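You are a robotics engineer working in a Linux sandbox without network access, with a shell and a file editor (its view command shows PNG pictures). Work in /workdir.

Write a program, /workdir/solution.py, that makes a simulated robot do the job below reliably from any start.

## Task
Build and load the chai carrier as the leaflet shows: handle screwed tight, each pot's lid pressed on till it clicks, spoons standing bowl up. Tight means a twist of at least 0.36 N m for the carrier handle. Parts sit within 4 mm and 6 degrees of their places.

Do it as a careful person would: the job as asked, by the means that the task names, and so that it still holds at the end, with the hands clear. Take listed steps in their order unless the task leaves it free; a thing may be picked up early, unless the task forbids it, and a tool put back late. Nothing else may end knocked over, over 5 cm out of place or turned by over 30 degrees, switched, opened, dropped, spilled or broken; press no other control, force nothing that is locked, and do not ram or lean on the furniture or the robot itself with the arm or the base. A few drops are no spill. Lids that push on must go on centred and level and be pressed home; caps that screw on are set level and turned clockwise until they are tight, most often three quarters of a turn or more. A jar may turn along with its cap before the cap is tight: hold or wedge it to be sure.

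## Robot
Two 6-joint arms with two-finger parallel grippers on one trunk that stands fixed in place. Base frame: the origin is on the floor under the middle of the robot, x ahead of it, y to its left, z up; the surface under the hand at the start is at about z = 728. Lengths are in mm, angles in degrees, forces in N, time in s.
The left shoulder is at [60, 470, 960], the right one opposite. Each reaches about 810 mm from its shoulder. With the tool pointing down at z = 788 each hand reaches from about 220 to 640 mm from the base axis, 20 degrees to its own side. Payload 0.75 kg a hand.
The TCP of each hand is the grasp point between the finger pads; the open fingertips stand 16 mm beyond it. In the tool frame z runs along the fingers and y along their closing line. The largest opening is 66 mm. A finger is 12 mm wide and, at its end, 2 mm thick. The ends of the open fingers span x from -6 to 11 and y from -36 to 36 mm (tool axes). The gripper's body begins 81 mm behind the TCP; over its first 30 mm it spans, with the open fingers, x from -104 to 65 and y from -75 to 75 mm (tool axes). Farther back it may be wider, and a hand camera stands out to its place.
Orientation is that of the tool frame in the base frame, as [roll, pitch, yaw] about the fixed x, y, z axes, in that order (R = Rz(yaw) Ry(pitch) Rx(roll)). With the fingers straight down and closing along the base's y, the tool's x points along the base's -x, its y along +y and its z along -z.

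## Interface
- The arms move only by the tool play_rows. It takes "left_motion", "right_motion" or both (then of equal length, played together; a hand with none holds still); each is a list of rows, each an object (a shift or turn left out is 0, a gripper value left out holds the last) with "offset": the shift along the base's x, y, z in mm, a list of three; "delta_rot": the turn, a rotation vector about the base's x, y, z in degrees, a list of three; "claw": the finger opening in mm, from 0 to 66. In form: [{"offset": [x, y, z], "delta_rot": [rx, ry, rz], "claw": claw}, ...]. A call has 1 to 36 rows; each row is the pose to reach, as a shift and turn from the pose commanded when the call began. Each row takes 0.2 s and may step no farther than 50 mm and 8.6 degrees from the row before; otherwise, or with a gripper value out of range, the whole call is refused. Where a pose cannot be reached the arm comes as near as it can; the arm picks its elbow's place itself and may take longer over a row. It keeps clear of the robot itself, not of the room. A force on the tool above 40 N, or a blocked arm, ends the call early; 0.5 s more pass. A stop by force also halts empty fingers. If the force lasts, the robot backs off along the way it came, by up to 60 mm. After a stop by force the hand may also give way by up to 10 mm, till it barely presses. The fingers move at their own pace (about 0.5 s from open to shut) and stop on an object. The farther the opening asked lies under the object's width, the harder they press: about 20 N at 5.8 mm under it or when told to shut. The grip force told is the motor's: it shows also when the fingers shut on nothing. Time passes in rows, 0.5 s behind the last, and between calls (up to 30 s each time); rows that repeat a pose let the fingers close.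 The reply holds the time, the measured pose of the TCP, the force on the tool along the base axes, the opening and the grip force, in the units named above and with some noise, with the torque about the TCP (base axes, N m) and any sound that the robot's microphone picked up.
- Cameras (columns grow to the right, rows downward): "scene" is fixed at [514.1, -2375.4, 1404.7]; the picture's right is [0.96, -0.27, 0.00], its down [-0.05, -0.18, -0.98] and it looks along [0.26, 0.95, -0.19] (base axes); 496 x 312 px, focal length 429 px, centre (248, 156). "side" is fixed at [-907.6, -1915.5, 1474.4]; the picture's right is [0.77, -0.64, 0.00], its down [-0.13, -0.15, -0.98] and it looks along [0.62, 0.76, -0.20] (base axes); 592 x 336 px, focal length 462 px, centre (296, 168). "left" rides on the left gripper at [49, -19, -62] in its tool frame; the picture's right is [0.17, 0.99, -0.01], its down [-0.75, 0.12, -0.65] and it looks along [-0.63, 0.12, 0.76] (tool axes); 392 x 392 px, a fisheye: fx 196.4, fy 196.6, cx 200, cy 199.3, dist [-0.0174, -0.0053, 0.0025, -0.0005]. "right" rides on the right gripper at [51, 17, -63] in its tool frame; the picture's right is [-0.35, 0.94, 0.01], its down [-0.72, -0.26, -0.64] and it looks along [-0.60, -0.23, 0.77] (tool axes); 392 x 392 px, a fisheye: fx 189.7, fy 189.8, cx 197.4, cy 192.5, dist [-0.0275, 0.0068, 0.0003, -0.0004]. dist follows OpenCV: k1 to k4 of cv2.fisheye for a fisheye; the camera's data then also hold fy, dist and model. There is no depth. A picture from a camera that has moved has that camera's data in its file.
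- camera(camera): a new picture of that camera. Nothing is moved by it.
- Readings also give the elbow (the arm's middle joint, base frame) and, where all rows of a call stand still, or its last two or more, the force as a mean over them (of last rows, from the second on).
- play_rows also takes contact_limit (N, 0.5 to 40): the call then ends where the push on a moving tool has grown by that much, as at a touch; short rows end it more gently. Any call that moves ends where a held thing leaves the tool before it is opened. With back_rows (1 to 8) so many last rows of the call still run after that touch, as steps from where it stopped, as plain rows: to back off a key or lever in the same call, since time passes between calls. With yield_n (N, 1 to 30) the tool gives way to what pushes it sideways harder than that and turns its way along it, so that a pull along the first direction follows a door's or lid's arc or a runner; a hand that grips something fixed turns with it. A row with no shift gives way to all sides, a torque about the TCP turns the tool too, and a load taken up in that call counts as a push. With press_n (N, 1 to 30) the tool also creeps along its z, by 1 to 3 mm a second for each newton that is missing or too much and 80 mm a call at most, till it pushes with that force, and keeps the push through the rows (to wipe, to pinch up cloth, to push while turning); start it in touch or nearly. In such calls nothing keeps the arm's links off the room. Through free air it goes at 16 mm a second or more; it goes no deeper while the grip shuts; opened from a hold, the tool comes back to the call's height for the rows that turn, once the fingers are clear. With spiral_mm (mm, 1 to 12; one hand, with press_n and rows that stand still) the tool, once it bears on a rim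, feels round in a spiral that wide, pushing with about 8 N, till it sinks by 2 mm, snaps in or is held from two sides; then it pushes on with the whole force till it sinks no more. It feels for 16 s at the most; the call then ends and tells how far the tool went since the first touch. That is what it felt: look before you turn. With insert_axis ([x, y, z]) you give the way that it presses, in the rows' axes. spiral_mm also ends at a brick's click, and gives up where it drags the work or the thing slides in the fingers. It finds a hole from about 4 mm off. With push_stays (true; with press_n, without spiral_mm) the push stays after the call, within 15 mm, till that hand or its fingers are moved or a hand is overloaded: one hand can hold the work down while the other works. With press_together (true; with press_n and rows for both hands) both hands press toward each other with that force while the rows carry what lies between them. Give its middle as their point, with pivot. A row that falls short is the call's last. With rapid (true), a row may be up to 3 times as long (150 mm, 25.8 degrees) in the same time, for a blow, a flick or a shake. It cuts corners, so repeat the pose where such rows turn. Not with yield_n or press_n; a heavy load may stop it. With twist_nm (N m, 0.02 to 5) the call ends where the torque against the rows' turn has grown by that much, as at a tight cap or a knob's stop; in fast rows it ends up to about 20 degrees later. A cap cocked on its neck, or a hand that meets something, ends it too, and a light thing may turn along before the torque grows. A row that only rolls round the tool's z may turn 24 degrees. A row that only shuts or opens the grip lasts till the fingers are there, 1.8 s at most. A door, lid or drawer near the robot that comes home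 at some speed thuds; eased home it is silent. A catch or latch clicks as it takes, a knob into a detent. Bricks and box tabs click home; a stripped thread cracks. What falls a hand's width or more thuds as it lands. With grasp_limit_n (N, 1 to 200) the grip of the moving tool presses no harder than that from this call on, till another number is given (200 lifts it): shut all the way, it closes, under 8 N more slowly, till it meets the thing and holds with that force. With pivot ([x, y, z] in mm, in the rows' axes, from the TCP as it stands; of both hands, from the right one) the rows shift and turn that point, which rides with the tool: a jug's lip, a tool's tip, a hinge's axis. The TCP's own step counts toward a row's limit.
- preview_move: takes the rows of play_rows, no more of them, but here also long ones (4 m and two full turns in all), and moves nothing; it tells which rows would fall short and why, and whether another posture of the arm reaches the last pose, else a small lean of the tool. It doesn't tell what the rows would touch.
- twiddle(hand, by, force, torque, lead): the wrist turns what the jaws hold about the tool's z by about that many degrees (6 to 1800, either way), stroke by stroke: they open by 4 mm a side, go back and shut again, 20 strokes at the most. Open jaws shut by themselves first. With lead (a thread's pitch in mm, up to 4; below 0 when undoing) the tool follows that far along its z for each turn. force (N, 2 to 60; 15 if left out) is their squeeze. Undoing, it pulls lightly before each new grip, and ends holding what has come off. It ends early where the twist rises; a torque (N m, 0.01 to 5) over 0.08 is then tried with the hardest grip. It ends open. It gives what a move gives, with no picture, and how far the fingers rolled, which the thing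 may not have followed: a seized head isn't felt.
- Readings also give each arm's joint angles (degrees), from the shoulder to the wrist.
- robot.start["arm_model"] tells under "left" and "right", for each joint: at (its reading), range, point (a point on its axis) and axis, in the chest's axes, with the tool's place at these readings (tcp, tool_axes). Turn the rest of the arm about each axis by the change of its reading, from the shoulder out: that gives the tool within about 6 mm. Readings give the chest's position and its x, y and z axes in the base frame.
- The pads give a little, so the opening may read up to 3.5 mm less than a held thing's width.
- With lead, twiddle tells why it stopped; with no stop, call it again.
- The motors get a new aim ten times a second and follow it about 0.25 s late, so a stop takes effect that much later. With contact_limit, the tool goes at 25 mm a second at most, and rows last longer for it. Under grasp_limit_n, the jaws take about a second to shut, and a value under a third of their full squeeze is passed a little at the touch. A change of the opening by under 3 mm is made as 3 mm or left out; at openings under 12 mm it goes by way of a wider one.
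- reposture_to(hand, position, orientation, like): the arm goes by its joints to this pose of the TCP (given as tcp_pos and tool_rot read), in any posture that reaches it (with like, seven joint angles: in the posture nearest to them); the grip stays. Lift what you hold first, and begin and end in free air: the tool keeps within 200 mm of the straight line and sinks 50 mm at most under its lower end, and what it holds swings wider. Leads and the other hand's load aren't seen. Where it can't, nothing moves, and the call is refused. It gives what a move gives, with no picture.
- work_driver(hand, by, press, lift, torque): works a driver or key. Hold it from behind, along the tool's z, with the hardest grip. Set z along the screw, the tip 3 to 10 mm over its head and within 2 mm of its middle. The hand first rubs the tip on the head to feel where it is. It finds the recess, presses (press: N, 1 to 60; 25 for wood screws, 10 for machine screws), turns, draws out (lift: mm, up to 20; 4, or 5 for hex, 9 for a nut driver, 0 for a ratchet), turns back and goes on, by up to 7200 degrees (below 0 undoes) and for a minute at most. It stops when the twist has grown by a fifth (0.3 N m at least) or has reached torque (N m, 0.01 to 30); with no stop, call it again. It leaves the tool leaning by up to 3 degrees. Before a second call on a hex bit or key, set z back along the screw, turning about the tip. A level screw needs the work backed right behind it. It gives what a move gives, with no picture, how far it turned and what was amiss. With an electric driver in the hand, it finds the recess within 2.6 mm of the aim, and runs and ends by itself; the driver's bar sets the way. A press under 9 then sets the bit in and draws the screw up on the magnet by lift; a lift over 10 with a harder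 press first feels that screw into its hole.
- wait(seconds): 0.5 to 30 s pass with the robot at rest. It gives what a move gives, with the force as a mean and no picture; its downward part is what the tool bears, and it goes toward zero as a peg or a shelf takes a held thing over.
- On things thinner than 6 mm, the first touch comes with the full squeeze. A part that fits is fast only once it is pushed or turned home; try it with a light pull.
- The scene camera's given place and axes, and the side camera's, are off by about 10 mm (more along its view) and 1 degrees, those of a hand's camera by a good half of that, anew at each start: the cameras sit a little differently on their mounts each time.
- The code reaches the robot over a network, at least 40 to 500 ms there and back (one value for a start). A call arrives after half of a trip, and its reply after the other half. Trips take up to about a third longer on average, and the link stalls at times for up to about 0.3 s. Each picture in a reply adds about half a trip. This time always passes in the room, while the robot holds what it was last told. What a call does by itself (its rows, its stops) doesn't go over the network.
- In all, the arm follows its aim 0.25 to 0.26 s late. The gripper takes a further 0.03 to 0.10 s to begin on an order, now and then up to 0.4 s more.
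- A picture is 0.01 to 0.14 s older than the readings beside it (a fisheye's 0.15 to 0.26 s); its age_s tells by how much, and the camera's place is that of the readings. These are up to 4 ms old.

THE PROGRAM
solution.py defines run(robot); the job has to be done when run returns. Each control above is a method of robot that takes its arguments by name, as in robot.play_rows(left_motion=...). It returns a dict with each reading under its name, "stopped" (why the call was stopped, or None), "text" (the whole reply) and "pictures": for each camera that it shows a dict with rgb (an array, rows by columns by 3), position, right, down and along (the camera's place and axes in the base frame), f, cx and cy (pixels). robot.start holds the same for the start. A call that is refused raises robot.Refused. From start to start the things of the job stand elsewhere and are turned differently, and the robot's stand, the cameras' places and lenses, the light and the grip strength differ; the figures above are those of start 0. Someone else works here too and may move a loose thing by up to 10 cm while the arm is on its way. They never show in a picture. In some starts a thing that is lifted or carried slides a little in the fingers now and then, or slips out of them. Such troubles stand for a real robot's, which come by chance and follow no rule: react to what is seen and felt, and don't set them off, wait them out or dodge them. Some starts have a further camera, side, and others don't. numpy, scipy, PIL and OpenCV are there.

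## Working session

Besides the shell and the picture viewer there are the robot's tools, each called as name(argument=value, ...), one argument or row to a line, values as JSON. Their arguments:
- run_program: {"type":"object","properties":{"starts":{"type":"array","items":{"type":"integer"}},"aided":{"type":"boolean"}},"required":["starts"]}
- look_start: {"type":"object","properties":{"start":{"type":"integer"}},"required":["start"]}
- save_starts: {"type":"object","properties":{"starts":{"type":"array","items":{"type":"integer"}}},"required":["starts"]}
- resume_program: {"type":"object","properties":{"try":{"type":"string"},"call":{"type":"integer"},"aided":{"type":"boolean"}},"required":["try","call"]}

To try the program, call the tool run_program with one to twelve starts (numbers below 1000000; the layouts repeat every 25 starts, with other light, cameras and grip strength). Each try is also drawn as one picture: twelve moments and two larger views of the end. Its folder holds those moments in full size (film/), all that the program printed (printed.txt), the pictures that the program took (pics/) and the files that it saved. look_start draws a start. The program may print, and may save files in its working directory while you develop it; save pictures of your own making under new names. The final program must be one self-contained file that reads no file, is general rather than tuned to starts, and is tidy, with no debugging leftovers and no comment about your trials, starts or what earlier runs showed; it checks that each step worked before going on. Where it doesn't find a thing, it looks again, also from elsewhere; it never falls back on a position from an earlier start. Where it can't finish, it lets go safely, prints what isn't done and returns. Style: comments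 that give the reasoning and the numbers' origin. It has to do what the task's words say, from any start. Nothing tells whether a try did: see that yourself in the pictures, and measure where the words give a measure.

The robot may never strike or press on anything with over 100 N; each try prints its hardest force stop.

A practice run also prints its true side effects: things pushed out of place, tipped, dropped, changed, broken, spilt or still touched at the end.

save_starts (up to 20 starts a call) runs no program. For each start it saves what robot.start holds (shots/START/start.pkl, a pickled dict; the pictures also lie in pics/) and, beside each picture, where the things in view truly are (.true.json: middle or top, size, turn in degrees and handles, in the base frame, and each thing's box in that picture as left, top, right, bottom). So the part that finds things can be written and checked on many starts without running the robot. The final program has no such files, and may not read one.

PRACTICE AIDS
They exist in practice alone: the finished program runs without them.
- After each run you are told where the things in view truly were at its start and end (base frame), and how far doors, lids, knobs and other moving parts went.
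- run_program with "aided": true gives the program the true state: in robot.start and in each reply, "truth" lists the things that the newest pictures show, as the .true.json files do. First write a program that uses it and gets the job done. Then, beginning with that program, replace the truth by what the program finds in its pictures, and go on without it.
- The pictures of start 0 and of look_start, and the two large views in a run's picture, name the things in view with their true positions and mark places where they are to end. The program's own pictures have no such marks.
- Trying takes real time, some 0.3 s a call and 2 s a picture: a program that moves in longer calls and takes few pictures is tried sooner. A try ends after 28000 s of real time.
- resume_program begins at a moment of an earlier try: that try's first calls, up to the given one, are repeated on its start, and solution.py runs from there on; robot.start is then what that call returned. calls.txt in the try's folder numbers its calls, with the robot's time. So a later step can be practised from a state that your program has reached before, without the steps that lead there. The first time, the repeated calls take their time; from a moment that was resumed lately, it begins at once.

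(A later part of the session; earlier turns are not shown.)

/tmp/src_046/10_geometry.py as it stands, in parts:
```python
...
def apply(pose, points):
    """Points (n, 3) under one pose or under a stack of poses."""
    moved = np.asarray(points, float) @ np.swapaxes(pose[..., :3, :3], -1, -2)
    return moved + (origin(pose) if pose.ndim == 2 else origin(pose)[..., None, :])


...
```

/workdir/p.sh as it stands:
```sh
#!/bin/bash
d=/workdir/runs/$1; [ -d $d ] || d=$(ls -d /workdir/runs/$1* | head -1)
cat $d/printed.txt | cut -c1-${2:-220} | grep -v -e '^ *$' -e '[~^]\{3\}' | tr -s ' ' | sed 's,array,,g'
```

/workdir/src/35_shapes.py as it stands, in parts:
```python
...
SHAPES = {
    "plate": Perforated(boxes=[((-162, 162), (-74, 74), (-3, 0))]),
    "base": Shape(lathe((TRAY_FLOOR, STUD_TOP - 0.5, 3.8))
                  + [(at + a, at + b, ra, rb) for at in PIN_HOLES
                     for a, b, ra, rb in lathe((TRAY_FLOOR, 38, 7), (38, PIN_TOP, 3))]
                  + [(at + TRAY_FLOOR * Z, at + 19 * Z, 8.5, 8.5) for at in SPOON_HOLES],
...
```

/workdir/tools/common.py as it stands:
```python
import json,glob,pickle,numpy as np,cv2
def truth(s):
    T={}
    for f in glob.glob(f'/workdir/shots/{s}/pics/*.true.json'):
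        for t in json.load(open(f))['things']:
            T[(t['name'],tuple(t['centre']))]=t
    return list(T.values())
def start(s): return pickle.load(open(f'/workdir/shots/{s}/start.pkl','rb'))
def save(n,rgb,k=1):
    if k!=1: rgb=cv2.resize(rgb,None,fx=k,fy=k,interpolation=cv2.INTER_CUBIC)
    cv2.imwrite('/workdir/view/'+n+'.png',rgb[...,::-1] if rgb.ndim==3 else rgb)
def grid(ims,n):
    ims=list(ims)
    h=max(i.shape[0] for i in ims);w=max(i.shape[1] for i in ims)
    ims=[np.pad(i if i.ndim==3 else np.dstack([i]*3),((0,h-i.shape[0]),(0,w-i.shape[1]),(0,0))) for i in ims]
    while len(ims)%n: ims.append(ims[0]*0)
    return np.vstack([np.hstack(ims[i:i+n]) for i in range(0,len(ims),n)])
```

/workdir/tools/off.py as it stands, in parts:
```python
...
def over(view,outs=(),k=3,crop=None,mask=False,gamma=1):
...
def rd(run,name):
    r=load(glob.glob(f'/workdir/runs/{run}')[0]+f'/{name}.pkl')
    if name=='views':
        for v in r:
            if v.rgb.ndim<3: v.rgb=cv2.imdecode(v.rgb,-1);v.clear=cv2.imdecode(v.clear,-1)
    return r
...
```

```bash
cd /workdir && ./p.sh 048_start167 200 | sed -n '/CHECKPOINT 15/,$p' | head -120
```

```text
[714/128] CHECKPOINT 15 clock 1210.4
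[714/128] PLAN spoon right True 3.34 40.59 42.0 [-8.5 -0. 82.8] [433.9 20.5 740.9]
[718/129] seen spoon 1.54 [ 0.6 0.4 -0. -0.5 0.9 2.2]
[721/129] at [-0.7 0.1 0.1 -0.3 -0.5 -0.3]
[722/129] width 4.5 [-1.1 0. 1.2 -0.3 -0.3 -0.2]
[724/130] hold spoon 0.28 13 [-3.1 -0.1 1.2 -0.2 18.1 1.4] 4.5
[727/131] hold spoon 0.53 27 [ 1.7 -0.1 -0.2 -0. -9.1 0.1] 4.5
[727/131] carrier 0.71 194 [-0.5 -0.4 1.6 -0.1 -0.2 0.1]
[729/132] hold spoon 0.65 23 [ 0. 0.2 0. -0. -0. -2.4] 4.5
[729/132] carrier 0.71 169 [-0.1 -0.3 0.9 -0.2 -0.2 0. ]
[733/132] over [-0.1 -0.5 4.2]
[734/132] enter None [ 0.5 0.5 -1.3] [-9.3 -7.8 8. ]
[734/132] down False [ 0.5 0.5 25.7] [(([-4., 57.]), 40.0, 9)]
[737/133] hold spoon 0.44 31 [ 3.4 0. -0.3 -0. -19.5 -0. ] 4.9
[737/133] carrier 0.71 170 [ 0.1 -0.2 1.6 -0.1 -0. -0. ]
Trouble with the far spoon in its hole: the spoon cannot be placed as it is held.
[737/133] TROUBLE at insert>hover>best_place
While clearing the right hand: the spoon cannot be placed as it is held.
While clearing the right hand: the spoon cannot be placed as it is held.
[742/133] !!MOVED stirring spoon [432.0, 24.0, 830.0] [547.0, 47.0, 731.0] 89 hands [496, 167]
[747/134] carrier 0.87 306 [-0.3 0.2 0.5 0.1 -0. -0.1]
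[753/137] looked again []
[753/137] PLAN spoon right True 4.09 42.41 42.0 [ 8.5 -0. 82.8] [433.2 21.2 741.1]
[758/138] seen spoon 1.03 [ 0.7 -1.3 -0.1 1.7 0.7 3.1]
[762/138] at [-0.8 0.1 -0.4 0. -0.4 0.2]
[763/138] width 4.5 [-0.8 -0.1 -0.2 0.2 -0.3 0.5]
[765/139] hold spoon 0.54 31 [-2.6 -1. 1.2 -0.5 16.5 4.5] 4.5
Trouble with the far spoon in its hole: the spoon cannot be placed as it is held.
[765/139] TROUBLE at insert>hover>best_place
[767/140] hold spoon 0.49 19 [ 0.4 -0. -0. 0. -1.5 0. ] 4.5
[768/140] over [0.3 0.5 3.4]
[769/140] enter None [-0.7 0.7 -2.9] [ 4. 1.6 13.7]
[769/140] put [-0.7 0.7 27.1]
[772/141] hold spoon 0.28 18 [ 0. -0. 0. -0. -0. -0.2] 4.5
[777/141] over [0.6 1.5 3.1]
[778/141] enter None [-1.2 0.3 -3.5] [ 4.6 3.8 13. ]
[778/141] put [-1.2 0.3 26.5]
[781/142] hold spoon 0.73 24 [ 3.2 0.7 -0. -0.2 -16.3 -1.2] 4.5
[786/142] over [ 0.2 -0.7 2.9]
[787/142] enter None [ 0.7 -0.6 -0.6] [ 0.2 0.1 13.3]
[787/142] put [ 0.7 -0.6 29.4]
[790/143] hold spoon 0.63 19 [ 0.8 -0.1 -0.1 0. -3.2 1.4] 4.5
[793/143] over [ 0.1 -0. 3.1]
[794/143] enter None [ 1. 0.6 -0.6] [-3.4 -3.2 12.2]
[794/143] put [ 1. 0.6 29.4]
[797/144] hold spoon 0.82 22 [ 0.2 0.8 0.1 -0.1 -1.1 -1.5] 4.5
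[798/144] over [0.4 0.1 3.3]
[799/144] enter None [ 2.3 0.8 -1.2] [-11.4 -7.3 11.6]
[799/144] put [ 2.3 0.8 28.8]
[802/145] hold spoon 0.59 22 [-0.7 0.3 -0.1 0. 0.6 0.6] 4.5
[805/145] over [ 0.5 -0.1 4.5]
[806/145] enter None [-0.5 -0.3 -1.5] [-5.9 -4.8 11.2]
[806/145] put [-0.5 -0.3 28.5]
[809/146] hold spoon 0.65 20 [-0.4 0.3 -0. 0. 0.4 -0.7] 4.5
[814/146] over [-0.1 0.6 3.8]
[815/146] enter None [-0.2 0.5 -1.6] [10.3 5.1 13.8]
[815/146] put [-0.2 0.5 28.4]
[818/147] hold spoon 0.5 14 [-3.2 0.3 1.4 0.6 19.5 -3.4] 4.5
[822/147] over [ 0.3 -0.3 4. ]
[823/147] enter None [ 0.1 -0.4 -3.3] [-2.7 -1.2 9.6]
[823/147] put [ 0.1 -0.4 26.7]
While clearing the right hand: something is in the way of the spoon.
[826/148] hold spoon 0.28 13 [ 0. 0. 0. -0. -0. 0.] 4.5
[827/148] over [0.3 0.1 2.8]
[828/148] enter None [ 0.5 0.3 -3.3] [ 5.8 2.3 10.8]
[828/148] put [ 0.5 0.3 26.7]
[831/149] hold spoon 0.34 13 [ 0. 0. -0. -0. -0. 0.2] 4.5
[835/149] over [0.4 0. 3.1]
[836/149] enter None [ 0.2 -0. -3.4] [3.7 0.6 9.7]
[836/149] put [ 0.2 -0. 26.6]
[839/150] hold spoon 0.34 13 [ 0.2 0. 0.1 -0. -0.2 0.2] 4.5
[840/150] over [ 0.4 -0.4 3.4]
[841/150] enter None [ 0.9 -0.7 -3.4] [-0.5 -1.2 9.1]
[841/150] put [ 0.9 -0.7 26.6]
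[844/151] hold spoon 0.33 13 [ 0.2 0. 0.1 -0. -0.2 0.1] 4.5
[846/151] over [-0. 0.3 3.4]
[847/151] enter None [-0.5 0.1 -3.6] [-1. -0.4 7.3]
[847/151] put [-0.5 0.1 26.4]
[850/152] hold spoon 0.31 13 [ 0. 0. -0. -0. -0. -0.2] 4.5
[855/152] over [ 0.6 -0.1 3.1]
[856/152] enter None [ 0.6 0.8 -3.6] [ 4.6 1.1 10.2]
[856/152] put [ 0.6 0.8 26.4]
[859/153] hold spoon 0.39 13 [ 0.1 0. 0. -0. -0.1 -0.2] 4.5
[861/153] over [-0.4 -0.2 1.9]
[862/153] enter None [ 0.1 0.3 -3.5] [1.7 1. 8.9]
[862/153] put [ 0.1 0.3 26.5]
[865/154] hold spoon 0.37 13 [ 0.1 0. -0. 0. -0. -0.4] 4.5
[867/154] over [0.5 0.2 2.7]
[868/154] enter None [ 0.9 0.3 -3.6] [3. 2.8 8.4]
[868/154] put [ 0.9 0.3 26.4]
[871/155] hold spoon 0.37 13 [-0. 0. -0. -0. 0. -0.1] 4.5
[873/155] over [0.1 0.1 2.2]
[874/155] enter None [ 0.4 0.4 -3.7] [-0.5 -0.1 6.9]
[874/155] put [ 0.4 0.4 26.3]
While clearing the right hand: something is in the way of the spoon.
[879/155] !!MOVED stirring spoon [368.0, -251.0, 822.0] [297.0, -267.0, 731.0] 89 hands [734, 139]
[883/156] carrier 0.87 305 [ 0.2 -0. 0.5 0.1 -0. 0. ]
[890/159] spoon [-22. 0. 6.] 0.44 0.22
[890/159] spoon [22. 0. 6.] 0.39 0.23
[890/159] spoon [ 113.3 -118.7 7. ] 0.53 0.36
[890/159] spoon [-110.3 -59.3 7.1] 0.57 0.39
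[890/159] spoon [ 37.4 -94.2 7. ] 0.56 0.36
[927/177] looked again []
[927/177] PLAN spoon left True inf 86.63 0.0 [ 2.5 0. 87. ] [433.2 20.9 741.1]
Trouble with the far spoon in its hole: no hand can get at the spoon.
[927/177] TROUBLE at insert>fetch>pick>grasp>get_ready
[932/178] carrier 0.87 310 [-0.1 -0. 0.4 0. -0.1 -0. ]
[939/181] spoon [-22. 0. 6.] 0.29 0.15
[939/181] spoon [22. 0. 6.] 0.35 0.18
[939/181] spoon [-105.9 12.7 7.4] 0.84 0.61
[939/181] spoon [-106.3 -45.3 7.5] 0.55 0.39
[976/199] looked again [('spoon', ([ 300.9, -233.4, 729.1]), 34)]
[976/199] PLAN spoon left True inf 84.01 0.0 [ 2.5 0. 87. ] [433.2 21.1 741.1]
Trouble with the far spoon in its hole: no hand can get at the spoon.
[976/199] TROUBLE at insert>fetch>pick>grasp>get_ready
[980/200] carrier 0.87 305 [ 0.1 0. 0.7 -0. -0. 0. ]
[987/203] spoon [-22. -0. 6.] 0.35 0.17
[987/203] spoon [22. -0. 6.] 0.32 0.17
[987/203] spoon [-109.9 6.9 7.3] 0.54 0.39
[1024/221] looked again [('spoon', ([ 339.5, -205.7, 727.8]), 75)]
```

```bash
cd /workdir && cat tools/off.py tools/st.py && cat src/60_plan.py
```

```text
import glob,sys,types,time
from common import *
np.set_printoptions(precision=2,suppress=True,linewidth=220)
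for f in sorted(glob.glob('/workdir/src/[0-9]*.py')): exec(compile(open(f).read(),f,'exec'))
class FakeRobot:
    def __init__(s,d): s.start=d
def over(view,outs=(),k=3,crop=None,mask=False,gamma=1):
    im=np.uint8((np.asarray(view.rgb)/255.)**gamma*255)
    if mask is not False:
        m=view.clear if mask is True else mask
        im=im.copy();im[(cv2.dilate(m,np.ones((3,3)))-m)>0]=(0,0,255)
    im=cv2.resize(im,None,fx=k,fy=k,interpolation=cv2.INTER_CUBIC)
    for o,col in zip(outs,[(0,255,0),(255,0,255),(0,255,255),(255,255,0)]*20):
        for u in view.project(np.asarray(o)[:,:3]): cv2.circle(im,tuple(np.int32(((u+.5)*k-.5)*8)),8,col,-1,cv2.LINE_AA,3)
    if crop is not None:
        c=np.int32(view.project(np.asarray(crop[0],float))*k);h=int(crop[1]*k);im=np.pad(im,((h,h),(h,h),(0,0)));c=np.clip(c,0,392*k).astype(int);im=im[c[1]:c[1]+2*h,c[0]:c[0]+2*h]
    return im[::-1,::-1]
exec(compile(open('/workdir/src/dev.py').read(),'/workdir/src/dev.py','exec'))
np.set_printoptions(precision=2,suppress=True,linewidth=220)
def rd(run,name):
    r=load(glob.glob(f'/workdir/runs/{run}')[0]+f'/{name}.pkl')
    if name=='views':
        for v in r:
            if v.rgb.ndim<3: v.rgb=cv2.imdecode(v.rgb,-1);v.clear=cv2.imdecode(v.clear,-1)
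    return r
def pin(view,at,half,n=400,outs=(),gamma=1,up=Z):
    "virtual pinhole picture looking at a point, +-half mm wide there"
    at=np.asarray(at,float);d=unit(at-view.eye);r=unit(np.cross(d,up));dn=np.cross(d,r)
    u,v=np.meshgrid(*[np.linspace(-half,half,n)]*2)
    px=view.project(at+u[...,None]*r+v[...,None]*dn)
    im=cv2.remap(view.rgb,np.float32(px),None,cv2.INTER_CUBIC);im=np.uint8((im/255.)**gamma*255)
    for o,col in zip(outs,[(0,255,0),(255,0,255),(0,255,255),(255,255,0)]*20):
        P=np.asarray(o)[:,:3]-view.eye;P=P/(P@d)[:,None]*norm(at-view.eye)
        for a,b in zip(P@r,P@dn): cv2.circle(im,(int((a/half+1)/2*(n-1)*8),int((b/half+1)/2*(n-1)*8)),8,col,-1,cv2.LINE_AA,3)
    return im
def wire(piece,n=8):
    h=ConvexHull(piece);E=set()
    for s,nb,eq in zip(h.simplices,h.neighbors,h.equations):
        for k in range(3):
            if eq[:3]@h.equations[nb[k]][:3]<.999: E.add(tuple(sorted(np.delete(s,k))))
    return np.vstack([np.linspace(piece[a],piece[b],n) for a,b in E])
def surveys(pat='0[01][923]_start*'):
    return sorted([d.split('/')[-2] for d in glob.glob(f'/workdir/runs/{pat}/ck_sur.pkl')],key=lambda d:int(d.split('start')[1]))
def sur(d):
    V=rd(d,'views');_,(room,plate,G)=rd(d,'ck_sur');DEV['truth']=V[-1].truth;return V,room,plate,G
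import sys,glob,re
# st.py runglob kind : compact entry statistics
for d in sorted(glob.glob('/workdir/runs/'+sys.argv[1]+'*')):
    out=[];cur=None
    for l in open(d+'/printed.txt'):
        l=re.sub(r'\s+',' ',l.replace('array','')).strip();w=l.split(' ',1)[-1]
        if w.startswith('PLAN'):
            cur=sys.argv[2] in w[:18] and 'True' in w
            if cur: out.append('\n  '+l.split(' ')[0]+w[4:].split('[')[0])
        elif cur and w.startswith('over'): out.append(' |'+w[4:])
        elif cur and w.startswith(('enter','press')): out.append(' '+w.split(']')[0].split()[-1])
        elif cur and w.startswith('down'): out.append(' '+w[5]+w.split(']',1)[1].replace('(','').replace(')','').replace('[','').replace(']',''))
        elif cur and w.startswith('INSPECT'): out.append(' I'+w.split('[')[0].split(sys.argv[2])[-1])
    if out: print(d.split('/')[-1],''.join(out))
# --------------------------------------------------------------------------------------
# Choosing how to hold a thing, so that one grip serves both to take and to place it.
# --------------------------------------------------------------------------------------
class Grips:
    """Tool poses in a thing's axes, each with its cost, the width between the pads, and
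    the opening to come with. `ends` are the same grips at the time of placing."""

    def __init__(self, *families):
        rows = []
        for point, azimuths, tilts, short, width, opening, cost, *rolled in families:
            azimuth, tilt, roll = combos(azimuths, tilts, (0, 180))
            # The pads' middle line lies 2.5 mm off the TCP.
            poses = aimed(point, azimuth, tilt, roll + sum(rolled)) @ shift([-2.5, 0, -short])
            rows.append((poses, cost + (tilt / 50)**2, 0 * tilt + width, 0 * tilt + opening))
        self.poses, self.costs, self.widths, self.openings = map(np.concatenate, zip(*rows))
        self.ends = self


TILTS, FINE_TILTS = np.arange(0, 71, 7), np.arange(0, 43, 2)
GRIPS = {  # where the fingers aim, azimuths, tilts, how far short the TCP stays, width, opening, cost
    # A glass at the limit of the reach is taken with the very tips.
    "glass": Grips((72 * Z, [0], TILTS, 0, 54, 66, 0), (76 * Z, [0], TILTS[7:], 12, 54, 66, 1.5),
                   *[(79 * Z, [0], (56, 60, 64, 68), short, 52, 66, short / 5) for short in (19, 23, 27)]),
    "pot": Grips((60 * Z, [0], TILTS, 2, 49.5, 66, 0)),
    "lid": Grips((24.5 * Z, [0], TILTS, 6.5, 16, 34, 0)),
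    "sleeve": Grips((26 * Z, [0], TILTS, 3, 22, 40, 0)),
    # A spoon is held by its stem: its rounded bowl would swivel between the pads. Steep
    # fingers have to pass the bowl's flat faces; slanting ones reach under it from any side.
    "spoon": Grips((77 * Z, [0], TILTS, 10, 6, 22, 0), (67 * Z, np.arange(15, 180, 15), TILTS[6:], 10, 6, 22, 0.3),
                   (67 * Z, [90], np.arange(42, 127, 7), 14, 6, 22, 1)),
    # The handle by its stem where it balances, by its bar from above, or, as it lies, across its bar.
    "handle": Grips(*[(z * Z, [90], np.arange(35, 127, 7), 10, 8, 26, cost) for z, cost in ((62, 0.2), (74, 0), (86, 0.1))],
                    (70 * Z, [70, 110], np.arange(42, 127, 14), 11.5, 8, 20, 0.8),
                    (92 * Z, [60, 68, 112, 120], np.arange(56, 99, 7), 11.5, 8, 20, 1.2),
                    (105 * Z, [90], np.arange(76, 127, 14), 10, 8, 26, 1),
                    (BAR_HEIGHT * Z, [0], TILTS[:4], 4, 18.5, 40, 0),
                    *[([x, 0, BAR_HEIGHT], np.arange(48, 133, 7), [76, 90], 9, 17, 31, 1, 90) for x in (24, -24)]),
    # The plate is held by a web between two holes near its middle; farther out it twists free.
    "plate": Grips(([50, 0, -1.5], [0, 180], FINE_TILTS, 6, 28, 50, 1.5),
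                   ([0, 40, -1.5], [270], FINE_TILTS, 6, 48, 66, 0), ([0, 40, -1.5], [90], FINE_TILTS, 6, 48, 66, 1)),
    "rest": Grips(*[([89, y, 10], [90, 270], np.arange(0, 50, 4), 9, 12, 26, abs(y) / 100)
                    for y in (45, 24, -24, -45)]),
}
CAMERA_AT, CAMERA_AXIS = [50, 0, -62], [-0.62, 0, 0.78]  # in the tool's axes, about the same for both hands
# A camera that looks straight along a pot cannot tell its lean, nor see a spoon's tip.
for _kind, _aside, _cost in (("pot", 33, 1.5), ("spoon", 33, 0.7)):
    GRIPS[_kind].costs += _cost * (norm(apply(GRIPS[_kind].poses, [CAMERA_AT])[:, 0, :2]) < _aside)
# Nor does it see the plate under the handle's foot if that lies over 70 degrees off its axis.
_sight = unit(apply(inv(GRIPS["handle"].poses), [-25 * Z])[:, 0] - CAMERA_AT)
GRIPS["handle"].costs += 2.5 * (_sight @ CAMERA_AXIS < np.cos(np.radians(70)))
# In a grip of under 31 N the plate sags about the closing line, till the fingers jam in its
# holes at a tilt of about 44 degrees. The nearer the grip is to that tilt, the better.
FIRM_GRIP = 31
SAGGING_GRIPS, _sagged = [Grips(([50, 0, -1.5], [180], tilts, 5, 28, 50, 2), ([0, 40, -1.5], [270], tilts, 5, 48, 66, 0))
                          for tilts in (FINE_TILTS, 44 + 0 * FINE_TILTS)]
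SAGGING_GRIPS.ends = _sagged
SAGGING_GRIPS.costs += (lean(SAGGING_GRIPS.poses) - lean(_sagged.poses)) / 20
for _grips in (GRIPS["plate"], _sagged):  # a camera that skims the plate tells poorly how it hangs
    _grips.costs += (50 / np.maximum(apply(_grips.poses, [CAMERA_AT])[:, 0, 2], 20))**2
# Once it is on the base, the plate is only pulled or held still, so any web will do.
WEB_GRIPS = Grips(*[([x, 0, -1.5], [0, 180], TILTS[:8], 6, 28, 50, 0) for x in (50, 128, -50, -128)],
                  *[([0, y, -1.5], [90, 270], TILTS[:8], 6, 48, 66, 0) for y in (40, -40)],
                  *[(at, [0, 180], TILTS[:8], 6, 8.5, 30, 1.5) for at in box((50, 128, -50, -128), (70, -70), [-1.5])],
                  *[(at, [90, 270], TILTS[:8], 6, 8.5, 30, 2) for at in box((158, -158), (40, -40), [-1.5])])
# The turns about its own z under which a thing is the same to take, and the same once placed.
ANY_TURN, HALF_TURN = turn(2, np.arange(0, 360, 10)), turn(2, np.array([0, 180]))
ROUND = ("glass", "pot", "lid", "sleeve")
BACK = 48.0  # the hand comes and goes along its fingers from this far off
# How far a thing is lifted to come free, or lowered to go home: the depth of its seat and more.
STROKE = {"glass": 52, "pot": 52, "lid": 25, "sleeve": 66, "spoon": 48, "handle": 30, "plate": 36, "rest": 30}


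def rate(room, arm, thing, grips, places, obstacles):
    """The cost of every grip (last axis) on a thing at each of several poses; infinite
    where the hand cannot get there, or cannot come and go freely."""
    stroke = STROKE[thing.kind]
    reserve = min(room.reserve, 0) if arm.held is thing else room.reserve
    poses = places[:, None] @ grips.poses
    stops = np.array([poses, poses @ shift(-BACK / 2 * Z), poses @ shift(-BACK * Z),
                      *[shift(stroke * part * Z) @ poses for part in (1 / 3, 2 / 3, 1)]])
    q, far = backward(arm.shoulder, stops)
    # Room to the limits for later corrections, roughly in millimetres at the fingers.
    spare = np.minimum(q - arm.zeros - JOINT_LOW, JOINT_HIGH + arm.zeros - q) * [4, 4, 2, 0.6, 0.6, 0.6]
    spare = np.minimum(spare.min(-1), WRIST_REACH - far).min(0)
    body = hand_pieces(arm)
    ok = (spare > max(reserve, 0)) & (np.abs(q - q[0]).max((0, -1)) < 35) & (clearance(grips.poses, body, thing.shape.spheres) > reserve)
    gap = np.full(ok.shape, reserve - 2.0)
    gap[ok] = clearance(stops[:, ok].reshape(-1, 4, 4), body, obstacles, room.table).reshape(len(stops), -1).min(0) - 4
    floor = room.table - 30 * (thing.kind == "rest")  # on its low bars, the tips are meant to come that near
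    for opening in np.unique(grips.openings):
        some = (gap > reserve - 2) & (grips.openings == opening)
        closing = zip(finger_pieces(opening), finger_pieces(grips.widths[grips.openings == opening].min()))
        fingers = clearance(stops[:, some].reshape(-1, 4, 4), list(map(np.vstack, closing)), obstacles, floor)
        gap[some] = np.minimum(gap[some], fingers.reshape(len(stops), -1).min(0))
    cost = 1.5 * np.exp(-gap / 5) + np.exp(-np.abs(spare) / 8) + (q[0, ..., 3] / 110)**2 + (q[0, ..., 5] / 300)**2
    cost += 0.7 * np.exp(-np.abs(WRIST_REACH - far[0]) / 20)  # a stretched arm is less steady
    if thing.kind == "rest":  # it comes down some millimetres off, and has to be taken again from there
        around = clearance(places, thing.shape.pieces, obstacles)[:, None]
        cost += 4 * np.exp(-around / 8) + 3 * np.exp(-gap / 8)
    for pose in room.failed:  # what has gone wrong once is tried another way
        cost += np.exp(-norm(origin(poses) - origin(pose)) / 60 - norm(norm(poses[..., :3, :3] - pose[:3, :3])) / 0.6)
    return np.where(gap > reserve - 2, cost, np.inf)


def free_spots(room, thing, obstacles, least_gap=10):
    """Poses in which a thing can be put down for a while, apart from everything else. Only
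    the ground between the parts as first seen is known to be bare table."""
    if thing.stands_in_hole:  # it is just turned where it stands
        return thing.pose @ ANY_TURN[1:18:2]
    pose, _, period = RESTS[thing.kind][0]
    pose = shift(-apply(pose, thing.shape.middle) * [1, 1, 0]) @ pose
    axes = shift(room.centre) @ turn(2, bearing(axis_of(room.one("base").pose, 0)))
    x, y, yaw = combos(range(-400, 480, 16), range(-96, 330, 16), np.arange(0, period or 1, period / 12 or 1))
    poses = axes @ shift(np.c_[x, y, 0 * x]) @ turn(2, yaw) @ pose
    beyond = (apply(poses, thing.shape.corners)[..., :2] @ room.ground[:, :2].T).max(1) + room.ground[:, 2]
    gap = np.minimum(clearance(poses, thing.shape.pieces, obstacles), 20 - beyond.max(1))
    spacing = np.clip(np.sqrt(np.sum(gap > least_gap)), 8, 40) * (2 if period == 360 else 1)  # a few hundred at most
    found = []
    while gap.max() > least_gap:
        best = gap.argmax()
        found.append(poses[best])
        gap[(yaw == yaw[best]) & (np.hypot(x - x[best], y - y[best]) < spacing)] = 0
    if thing.kind == "sleeve":  # small enough to stand between the holes of the ring plate
        found += list(room.one("plate").pose @ shift(box([0], (29, -29), [0])))
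    return np.reshape(found, (-1, 4, 4))


class Plan:
    """The cheapest way for one of the arms to take a thing to one of the targets. Where no
    single grip serves well, it leads to a spot where another grip or arm can take over.
    `later` are the obstacles at the time of placing, if they differ from those now."""
    EXTRA_MOVE = 2.5

    def __init__(self, room, thing, targets, arms=None, later=None, relay=False, grips=None):
        arms, grips = arms or room.arms, grips or GRIPS[thing.kind]
        # What is built in cannot be turned end for end.
        alike = HALF_TURN[:1] if thing.seat is not None else ANY_TURN if thing.kind in ROUND else HALF_TURN
        now = room.obstacles([thing])

        def costs(places, grips=grips, obstacles=now):  # by place, then by arm and grip
            rates = [rate(room, arm, thing, grips, places.reshape(-1, 4, 4), obstacles) + grips.costs / 2 for arm in arms]
            return np.hstack(rates).reshape(*places.shape[:-2], -1)

        self.thing = thing
        taking, placing = costs(thing.pose @ alike), costs(targets, grips.ends, now if later is None else later)
        self.cost, self.final = (taking.min(0) + placing.min(0)).min(), True
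        if relay and self.cost > 2 * self.EXTRA_MOVE and taking.min() < np.inf:
            spots = free_spots(room, thing, now)[:, None] @ alike[::2 if thing.kind in ROUND else 1]
            if len(spots):
                passing = np.array([costs(spot) for spot in spots])
                best = passing.min(1)
                onward = (best + placing.min(0)).min(1) + self.EXTRA_MOVE
                onward = np.minimum(onward, ((best[:, None] + best).min(2) + onward).min(1) + self.EXTRA_MOVE)
                total = (best + taking.min(0)).min(1) + onward
                if total.min() < self.cost:
                    self.cost, self.final = total.min(), False
                    targets, placing = spots[total.argmin()], passing[total.argmin()]
        choice = (taking.min(0) + placing.min(0)).argmin()
        side, i = divmod(choice, len(grips.poses))
        turned = alike[taking[:, choice].argmin()]
        self.grip, self.target = turned @ grips.poses[i], targets[placing[:, choice].argmin()] @ inv(turned)
        self.end_grip = turned @ grips.ends.poses[i]
        self.arm, self.width, self.opening = arms[side], grips.widths[i], grips.openings[i]
```

```bash
cd /workdir/tools && cat > x.py <<'E'
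from off import *
run='048_start167';V=rd(run,'views');R=rd(run,'rec')
ims=[]
for r in R:
    if r[0]=='hold' and r[2]=='spoon' and r[1] in (129,130,131,132,138,139,141,143):
        v=V[r[1]];pr=[q for q in R if q[0]=='prior' and q[1]==r[1]][0]
        sh=SHAPES['spoon'] if 'SHAPES' in globals() else None
        tip=lambda P: apply(P,np.outer([0,20,40,60],Z))
        ims.append(over(v,[tip(r[3]),tip(pr[3])],4,(apply(r[3],40*Z),60)))
save('a',grid(ims,4))
E
python3 x.py; sed -n 1,229p ../src/30_view.py
```

```text
# --------------------------------------------------------------------------------------
# Pictures, and fitting outlines to them.
# --------------------------------------------------------------------------------------
# Fits of the ring plate put the optical axis this far from the told picture centre.
CENTRE_SHIFT = np.array([0.5, 1.0])
# One finger with the jaws shut, in tool axes, as two convex pieces (triangulated from the
# hand cameras): the wedge that ends in the 12 mm tip, and the knuckle behind it.
FINGER_SEEN = [np.vstack([box((8.1, -3.7), (0, 2.6), [16]), box((19, -5), (3.5, 26), [-38])]),
               np.array([[x, y, z] for y in (3.5, 28) for x, z in
                         ((-5, -38), (19, -38), (24, -44), (24, -52), (17, -75), (-18, -75), (-6, -54))])]
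# To the touch it is bulkier: its back runs straight from the tip to its slide on the rail.
FINGER_FELT = [np.vstack(FINGER_SEEN + [box((-31, 25), (3.5, 40), [-76])])]
STEP, RIDGE = 0, 1  # an outline shows as a change of colour, or as a thin bright line


def told_pose(picture):
    pose = shift(picture["position"])
    pose[:3, :3] = Rotation.from_matrix(
        np.c_[picture["right"], picture["down"], picture["along"]]).as_matrix()
    return pose


def sample(image, pixels):
    """Image values at pixel positions (..., 2); zero outside the image."""
    flat = np.float32(pixels).reshape(-1, 2)
    padded = np.pad(flat, ((0, -len(flat) % 1024 or 1024), (0, 0))).reshape(-1, 1024, 2)
    values = cv2.remap(image, padded, None, cv2.INTER_LINEAR)
    return values.reshape(-1, *image.shape[2:])[:len(flat)].reshape(pixels.shape[:-1] + image.shape[2:])


def blur(image, sigma):
    return cv2.GaussianBlur(np.float32(image), (0, 0), sigma)


def finger_pieces(opening, finger=FINGER_FELT):
    return [(piece + opening / 2 * Y) * [1, side, 1] for side in (1, -1) for piece in finger]


class View:
    """A picture of a hand camera with the place that it was taken from."""

    def __init__(self, arm, picture):
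        self.arm, self.rgb, self.opening = arm, np.asarray(picture["rgb"]), arm.width
        self.focal = np.array([picture["f"], picture["fy"]])
        self.centre = np.array([picture["cx"], picture["cy"]]) + CENTRE_SHIFT
        self.bend = np.r_[np.asarray(picture["dist"])[::-1], 1.0]
        self.q = backward(arm.nominal, told_pose(picture) @ inv(arm.told_mount))[0]
        self.place()

    def place(self):
        """Work out the camera's pose, and which pixels show the room and not the hand."""
        self.tool = self.arm.true_pose(self.q)
        self.pose = self.tool @ self.arm.mount
        grid = np.stack(np.meshgrid(*map(np.arange, self.rgb.shape[1::-1])), -1)
        radius = norm(grid - self.centre)
        if self.arm.lens_radius is None:  # beyond the lens's circle the picture is black
            lit = blur(self.rgb.max(2), 1.5) > 30
            self.arm.lens_radius = np.percentile(radius[lit], 99.8) - 5
        ahead = self.rays(grid) @ axis_of(self.tool) > -0.08  # the gripper's body is behind
        self.clear = np.uint8((radius < self.arm.lens_radius) & ahead)
        for piece in finger_pieces(self.opening, FINGER_SEEN):
            self.clear &= 1 - self.cover(apply(self.tool, piece))

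    @property
    def eye(self):
        return origin(self.pose)

    def tone(self):
        """The picture on a scale on which contrast depends little on the light."""
        return np.log(blur(self.rgb, 0.6) + 60)

    def project(self, points):
        p = (points - self.eye) @ self.pose[:3, :3]
        off = norm(p[..., :2]) + 1e-9
        angle = np.arctan2(off, p[..., 2])
        bent = angle * np.polyval(self.bend, np.minimum(angle**2, 2.4))
        return p[..., :2] * (bent / off)[..., None] * self.focal + self.centre

    def rays(self, pixels):
        flat = (pixels - self.centre) / self.focal
        angle = bent = norm(flat) + 1e-9
        for _ in range(4):
            angle = bent / np.polyval(self.bend, np.minimum(angle**2, 2.4))
        local = np.concatenate([flat * (np.sin(angle) / bent)[..., None], np.cos(angle)[..., None]], -1)
        return local @ self.pose[:3, :3].T

    def cover(self, corners, margin=2):
        """Mask of the pixels that a convex body with these corners hides."""
        a, b = np.triu_indices(len(corners), 1)  # straight edges bulge in a fisheye
        pixels = self.project(np.vstack([corners, (corners[a] + corners[b]) / 2]))
        mask = np.zeros(self.rgb.shape[:2], np.uint8)
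        hull = cv2.convexHull(np.int32(pixels.round()))
        cv2.fillConvexPoly(mask, hull, 1)
        return cv2.polylines(mask, [hull], True, 1, 2 * margin) if margin else mask

    def sees(self, points):
        return sample(self.clear, self.project(points)) > 0

    def across(self, points, tangents):
        """Pixels of outline points, and the unit vectors across the outline there."""
        pixels = self.project(points)
        along = unit(self.project(points + 0.1 * tangents) - pixels)
        return pixels, along[..., ::-1] * [-1, 1]

    def find_edges(self, outline, reach):
        """For each outline point the likeliest edge within `reach` steps across it: its
        place, the direction across (per step), a weight from 0 to 1, and whether the point
        is in view. A step is a pixel, but 0.75 mm at least: no model here is finer."""
        pixels, normal = self.across(outline[:, :3], outline[:, 3:6])
        zoom = np.maximum(1, 0.75 * self.focal[0] / norm(outline[:, :3] - self.eye))[:, None]
        normal = normal * zoom
        steps = np.arange(-reach - 2.5, reach + 2.6, 0.5)
        spots = pixels[:, None] + normal[:, None] * steps[:, None]
        tone, along = self.tone, normal[:, None, ::-1] * [1, -1]
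        profile = sum(sample(tone, spots + k * along) for k in (-1, 0, 1)) / 3
        change = norm(profile[:, 5:-3] - profile[:, 3:-5])
        grey = profile.mean(2)
        ridge = grey[:, 4:-4] - np.maximum(grey[:, :-8], grey[:, 8:]) * 0.6 \
            - np.minimum(grey[:, :-8], grey[:, 8:]) * 0.4
        strength = np.where(outline[:, 6:7] == RIDGE, ridge, change)
        steps = steps[4:-4]
        before, here, after = strength[:, :-2], strength[:, 1:-1], strength[:, 2:]
        free = sample(self.clear, spots)[:, 5:-5] > 0
        peak = (here >= before) & (here >= after) & free
        merit = peak * np.sqrt(np.maximum(here, 0)) * np.exp(-0.5 * (steps[1:-1] / reach)**2)
        best = np.arange(len(pixels)), merit.argmax(1)
        curve = before[best] - 2 * here[best] + after[best] - 1e-9
        offset = steps[best[1] + 1] + 0.25 * np.clip((before[best] - after[best]) / curve, -1, 1)
        # Grain alone gives about 0.02; a proper edge gives 0.1 or more.
        weight = peak[best] * np.clip((here[best] - 0.02) / 0.06, 0, 1)
        visible = free[:, free.shape[1] // 2]
        return pixels + normal * offset[:, None], normal / zoom**2, weight * visible, visible

    def tone_at(self, points):
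        """The tone at points of the room, and whether they are in clear view."""
        pixels = self.project(points)
        return sample(self.tone, pixels), sample(self.clear, pixels)


def ring(centre, radius, count, kind=STEP):
    """Outline of a level circle. An outline has a row (point, tangent, kind) per point."""
    out = heading(np.arange(count) * 360 / count)
    return np.c_[centre + radius * out, np.cross(Z, out), np.full(count, kind)]


def edge(a, b, count, kind=STEP):
    a, b = np.asarray(a, float), np.asarray(b, float)
    part = (np.arange(count)[:, None] + 0.5) / count
    return np.c_[a + (b - a) * part, np.tile(unit(b - a), (count, 1)), np.full(count, kind)]


def rectangle(half_x, half_y, height, spacing=8):
    corners = [np.array([i * half_x, j * half_y, height]) for i, j in ((1, 1), (-1, 1), (-1, -1), (1, -1))]
    return np.vstack([edge(a, b, int(norm(b - a) / spacing) + 1)
                      for a, b in zip(corners, corners[1:] + corners[:1])])


def placed(pose, outline):
    return np.c_[apply(pose, outline[:, :3]), outline[:, 3:6] @ pose[:3, :3].T, outline[:, 6:]]


class Fit:
    """The pose at which a thing's outline lies on the edges in some views.

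    outline(eye) gives the outline in the thing's own axes as seen from there. `slack` is
    how far the pose may plausibly be off the guess, along and about the axes of `about`.
    `share` tells how much of the visible outline found an edge within a pixel."""

    def __init__(self, outline, guess, views, slack, reaches=(6, 4, 3, 2, 2), screens=(), about=None):
        offset = np.eye(4) if about is None else inv(about) @ guess
        root = np.array([untwist(n) for n in offset @ NUDGES[1:] @ inv(offset)]) / 0.01 / np.maximum(slack, 0.01)
        prior = root @ root.T
        self.pose = guess
        for reach in reaches:
            slopes, misses, weights, seen = [], [], [], []
            for view in views:
                local = outline(apply(inv(self.pose), view.eye))
                points = placed(self.pose, local)
                found, normal, weight, visible = view.find_edges(points, reach)
                for screen in screens:
                    visible = visible & ~screen.hides(points[:, :3], view.eye)
                nudged = self.pose @ NUDGES
                miss = ((view.project(apply(nudged, local[:, :3])) - found) * normal).sum(-1)
                slopes.append((miss[1:] - miss[0]).T / 0.01)
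                misses.append(miss[0])
                weights.append(weight * visible)
                seen.append(visible)
            slope, miss, weight, seen = map(np.concatenate, (slopes, misses, weights, seen))
            drift, step = untwist(inv(guess) @ self.pose), np.zeros(6)
            for scale in np.array([1, 0.6, 0.4, 0.3, 0.3]) * reach:
                # Neighbouring points err together, so each counts as good to 1 px only.
                trust = weight / (1 + ((miss + slope @ step) / scale)**2)**2
                self.firmness = slope.T @ (slope * trust[:, None])
                step = -np.linalg.solve(self.firmness + prior, slope.T @ (trust * miss) + prior @ drift)
            self.pose = self.pose @ twist(step)
        self.count, self.in_view = int(seen.sum()), seen.mean()
        self.share = float(weight @ (np.abs(miss + slope @ step) < 1)) / max(self.count, 1)
        self.doubt = np.sqrt(np.diag(np.linalg.inv(self.firmness + prior)))


NUDGES = np.array([twist(v) for v in np.vstack([np.zeros(6), 0.01 * np.eye(6)])])


def level_grid(x_range, y_range, cell):
    xs, ys = np.meshgrid(np.arange(*x_range, cell), np.arange(*y_range, cell), indexing="ij")
    return np.dstack([xs, ys, 0 * xs]).astype(float)


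def edge_field(tone, clear, sigma=1.0, floor=0.03):
    """Edge direction at each pixel as (cos, sin) of twice its angle, scaled by a strength
    that saturates at 1, so that dark-on-light and light-on-dark count alike."""
    tone = blur(tone, sigma)
    d0, d1 = np.gradient(tone, axis=(0, 1))
    a, b, c = (d0 * d0).sum(2), (d1 * d1).sum(2), (d0 * d1).sum(2)
    clear = cv2.erode(np.uint8(clear), np.ones((3, 3)))
    return np.float32(np.dstack([a - b, 2 * c]) * (clear / (a + b + floor**2))[..., None])


def circle_score(field, radius):
    """How much of a circle of that radius (cells) about each cell lies on edges along it."""
    span = np.arange(-int(radius) - 3, int(radius) + 4)
    i, j = np.meshgrid(span, span, indexing="ij")
    band = np.exp(-0.5 * (np.hypot(i, j) - radius)**2)
    angle = 2 * np.arctan2(j, i)
    return sum(cv2.filter2D(field[..., k], -1, np.float32(band * wave(angle) / band.sum()),
                            borderType=cv2.BORDER_CONSTANT) for k, wave in enumerate((np.cos, np.sin)))

Traceback (most recent call last):
  File "/workdir/tools/x.py", line 10, in <module>
    save('a',grid(ims,4))
             ~~~~^^^^^^^
  File "/workdir/tools/common.py", line 14, in grid
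    h=max(i.shape[0] for i in ims);w=max(i.shape[1] for i in ims)
ValueError: max() iterable argument is empty
```

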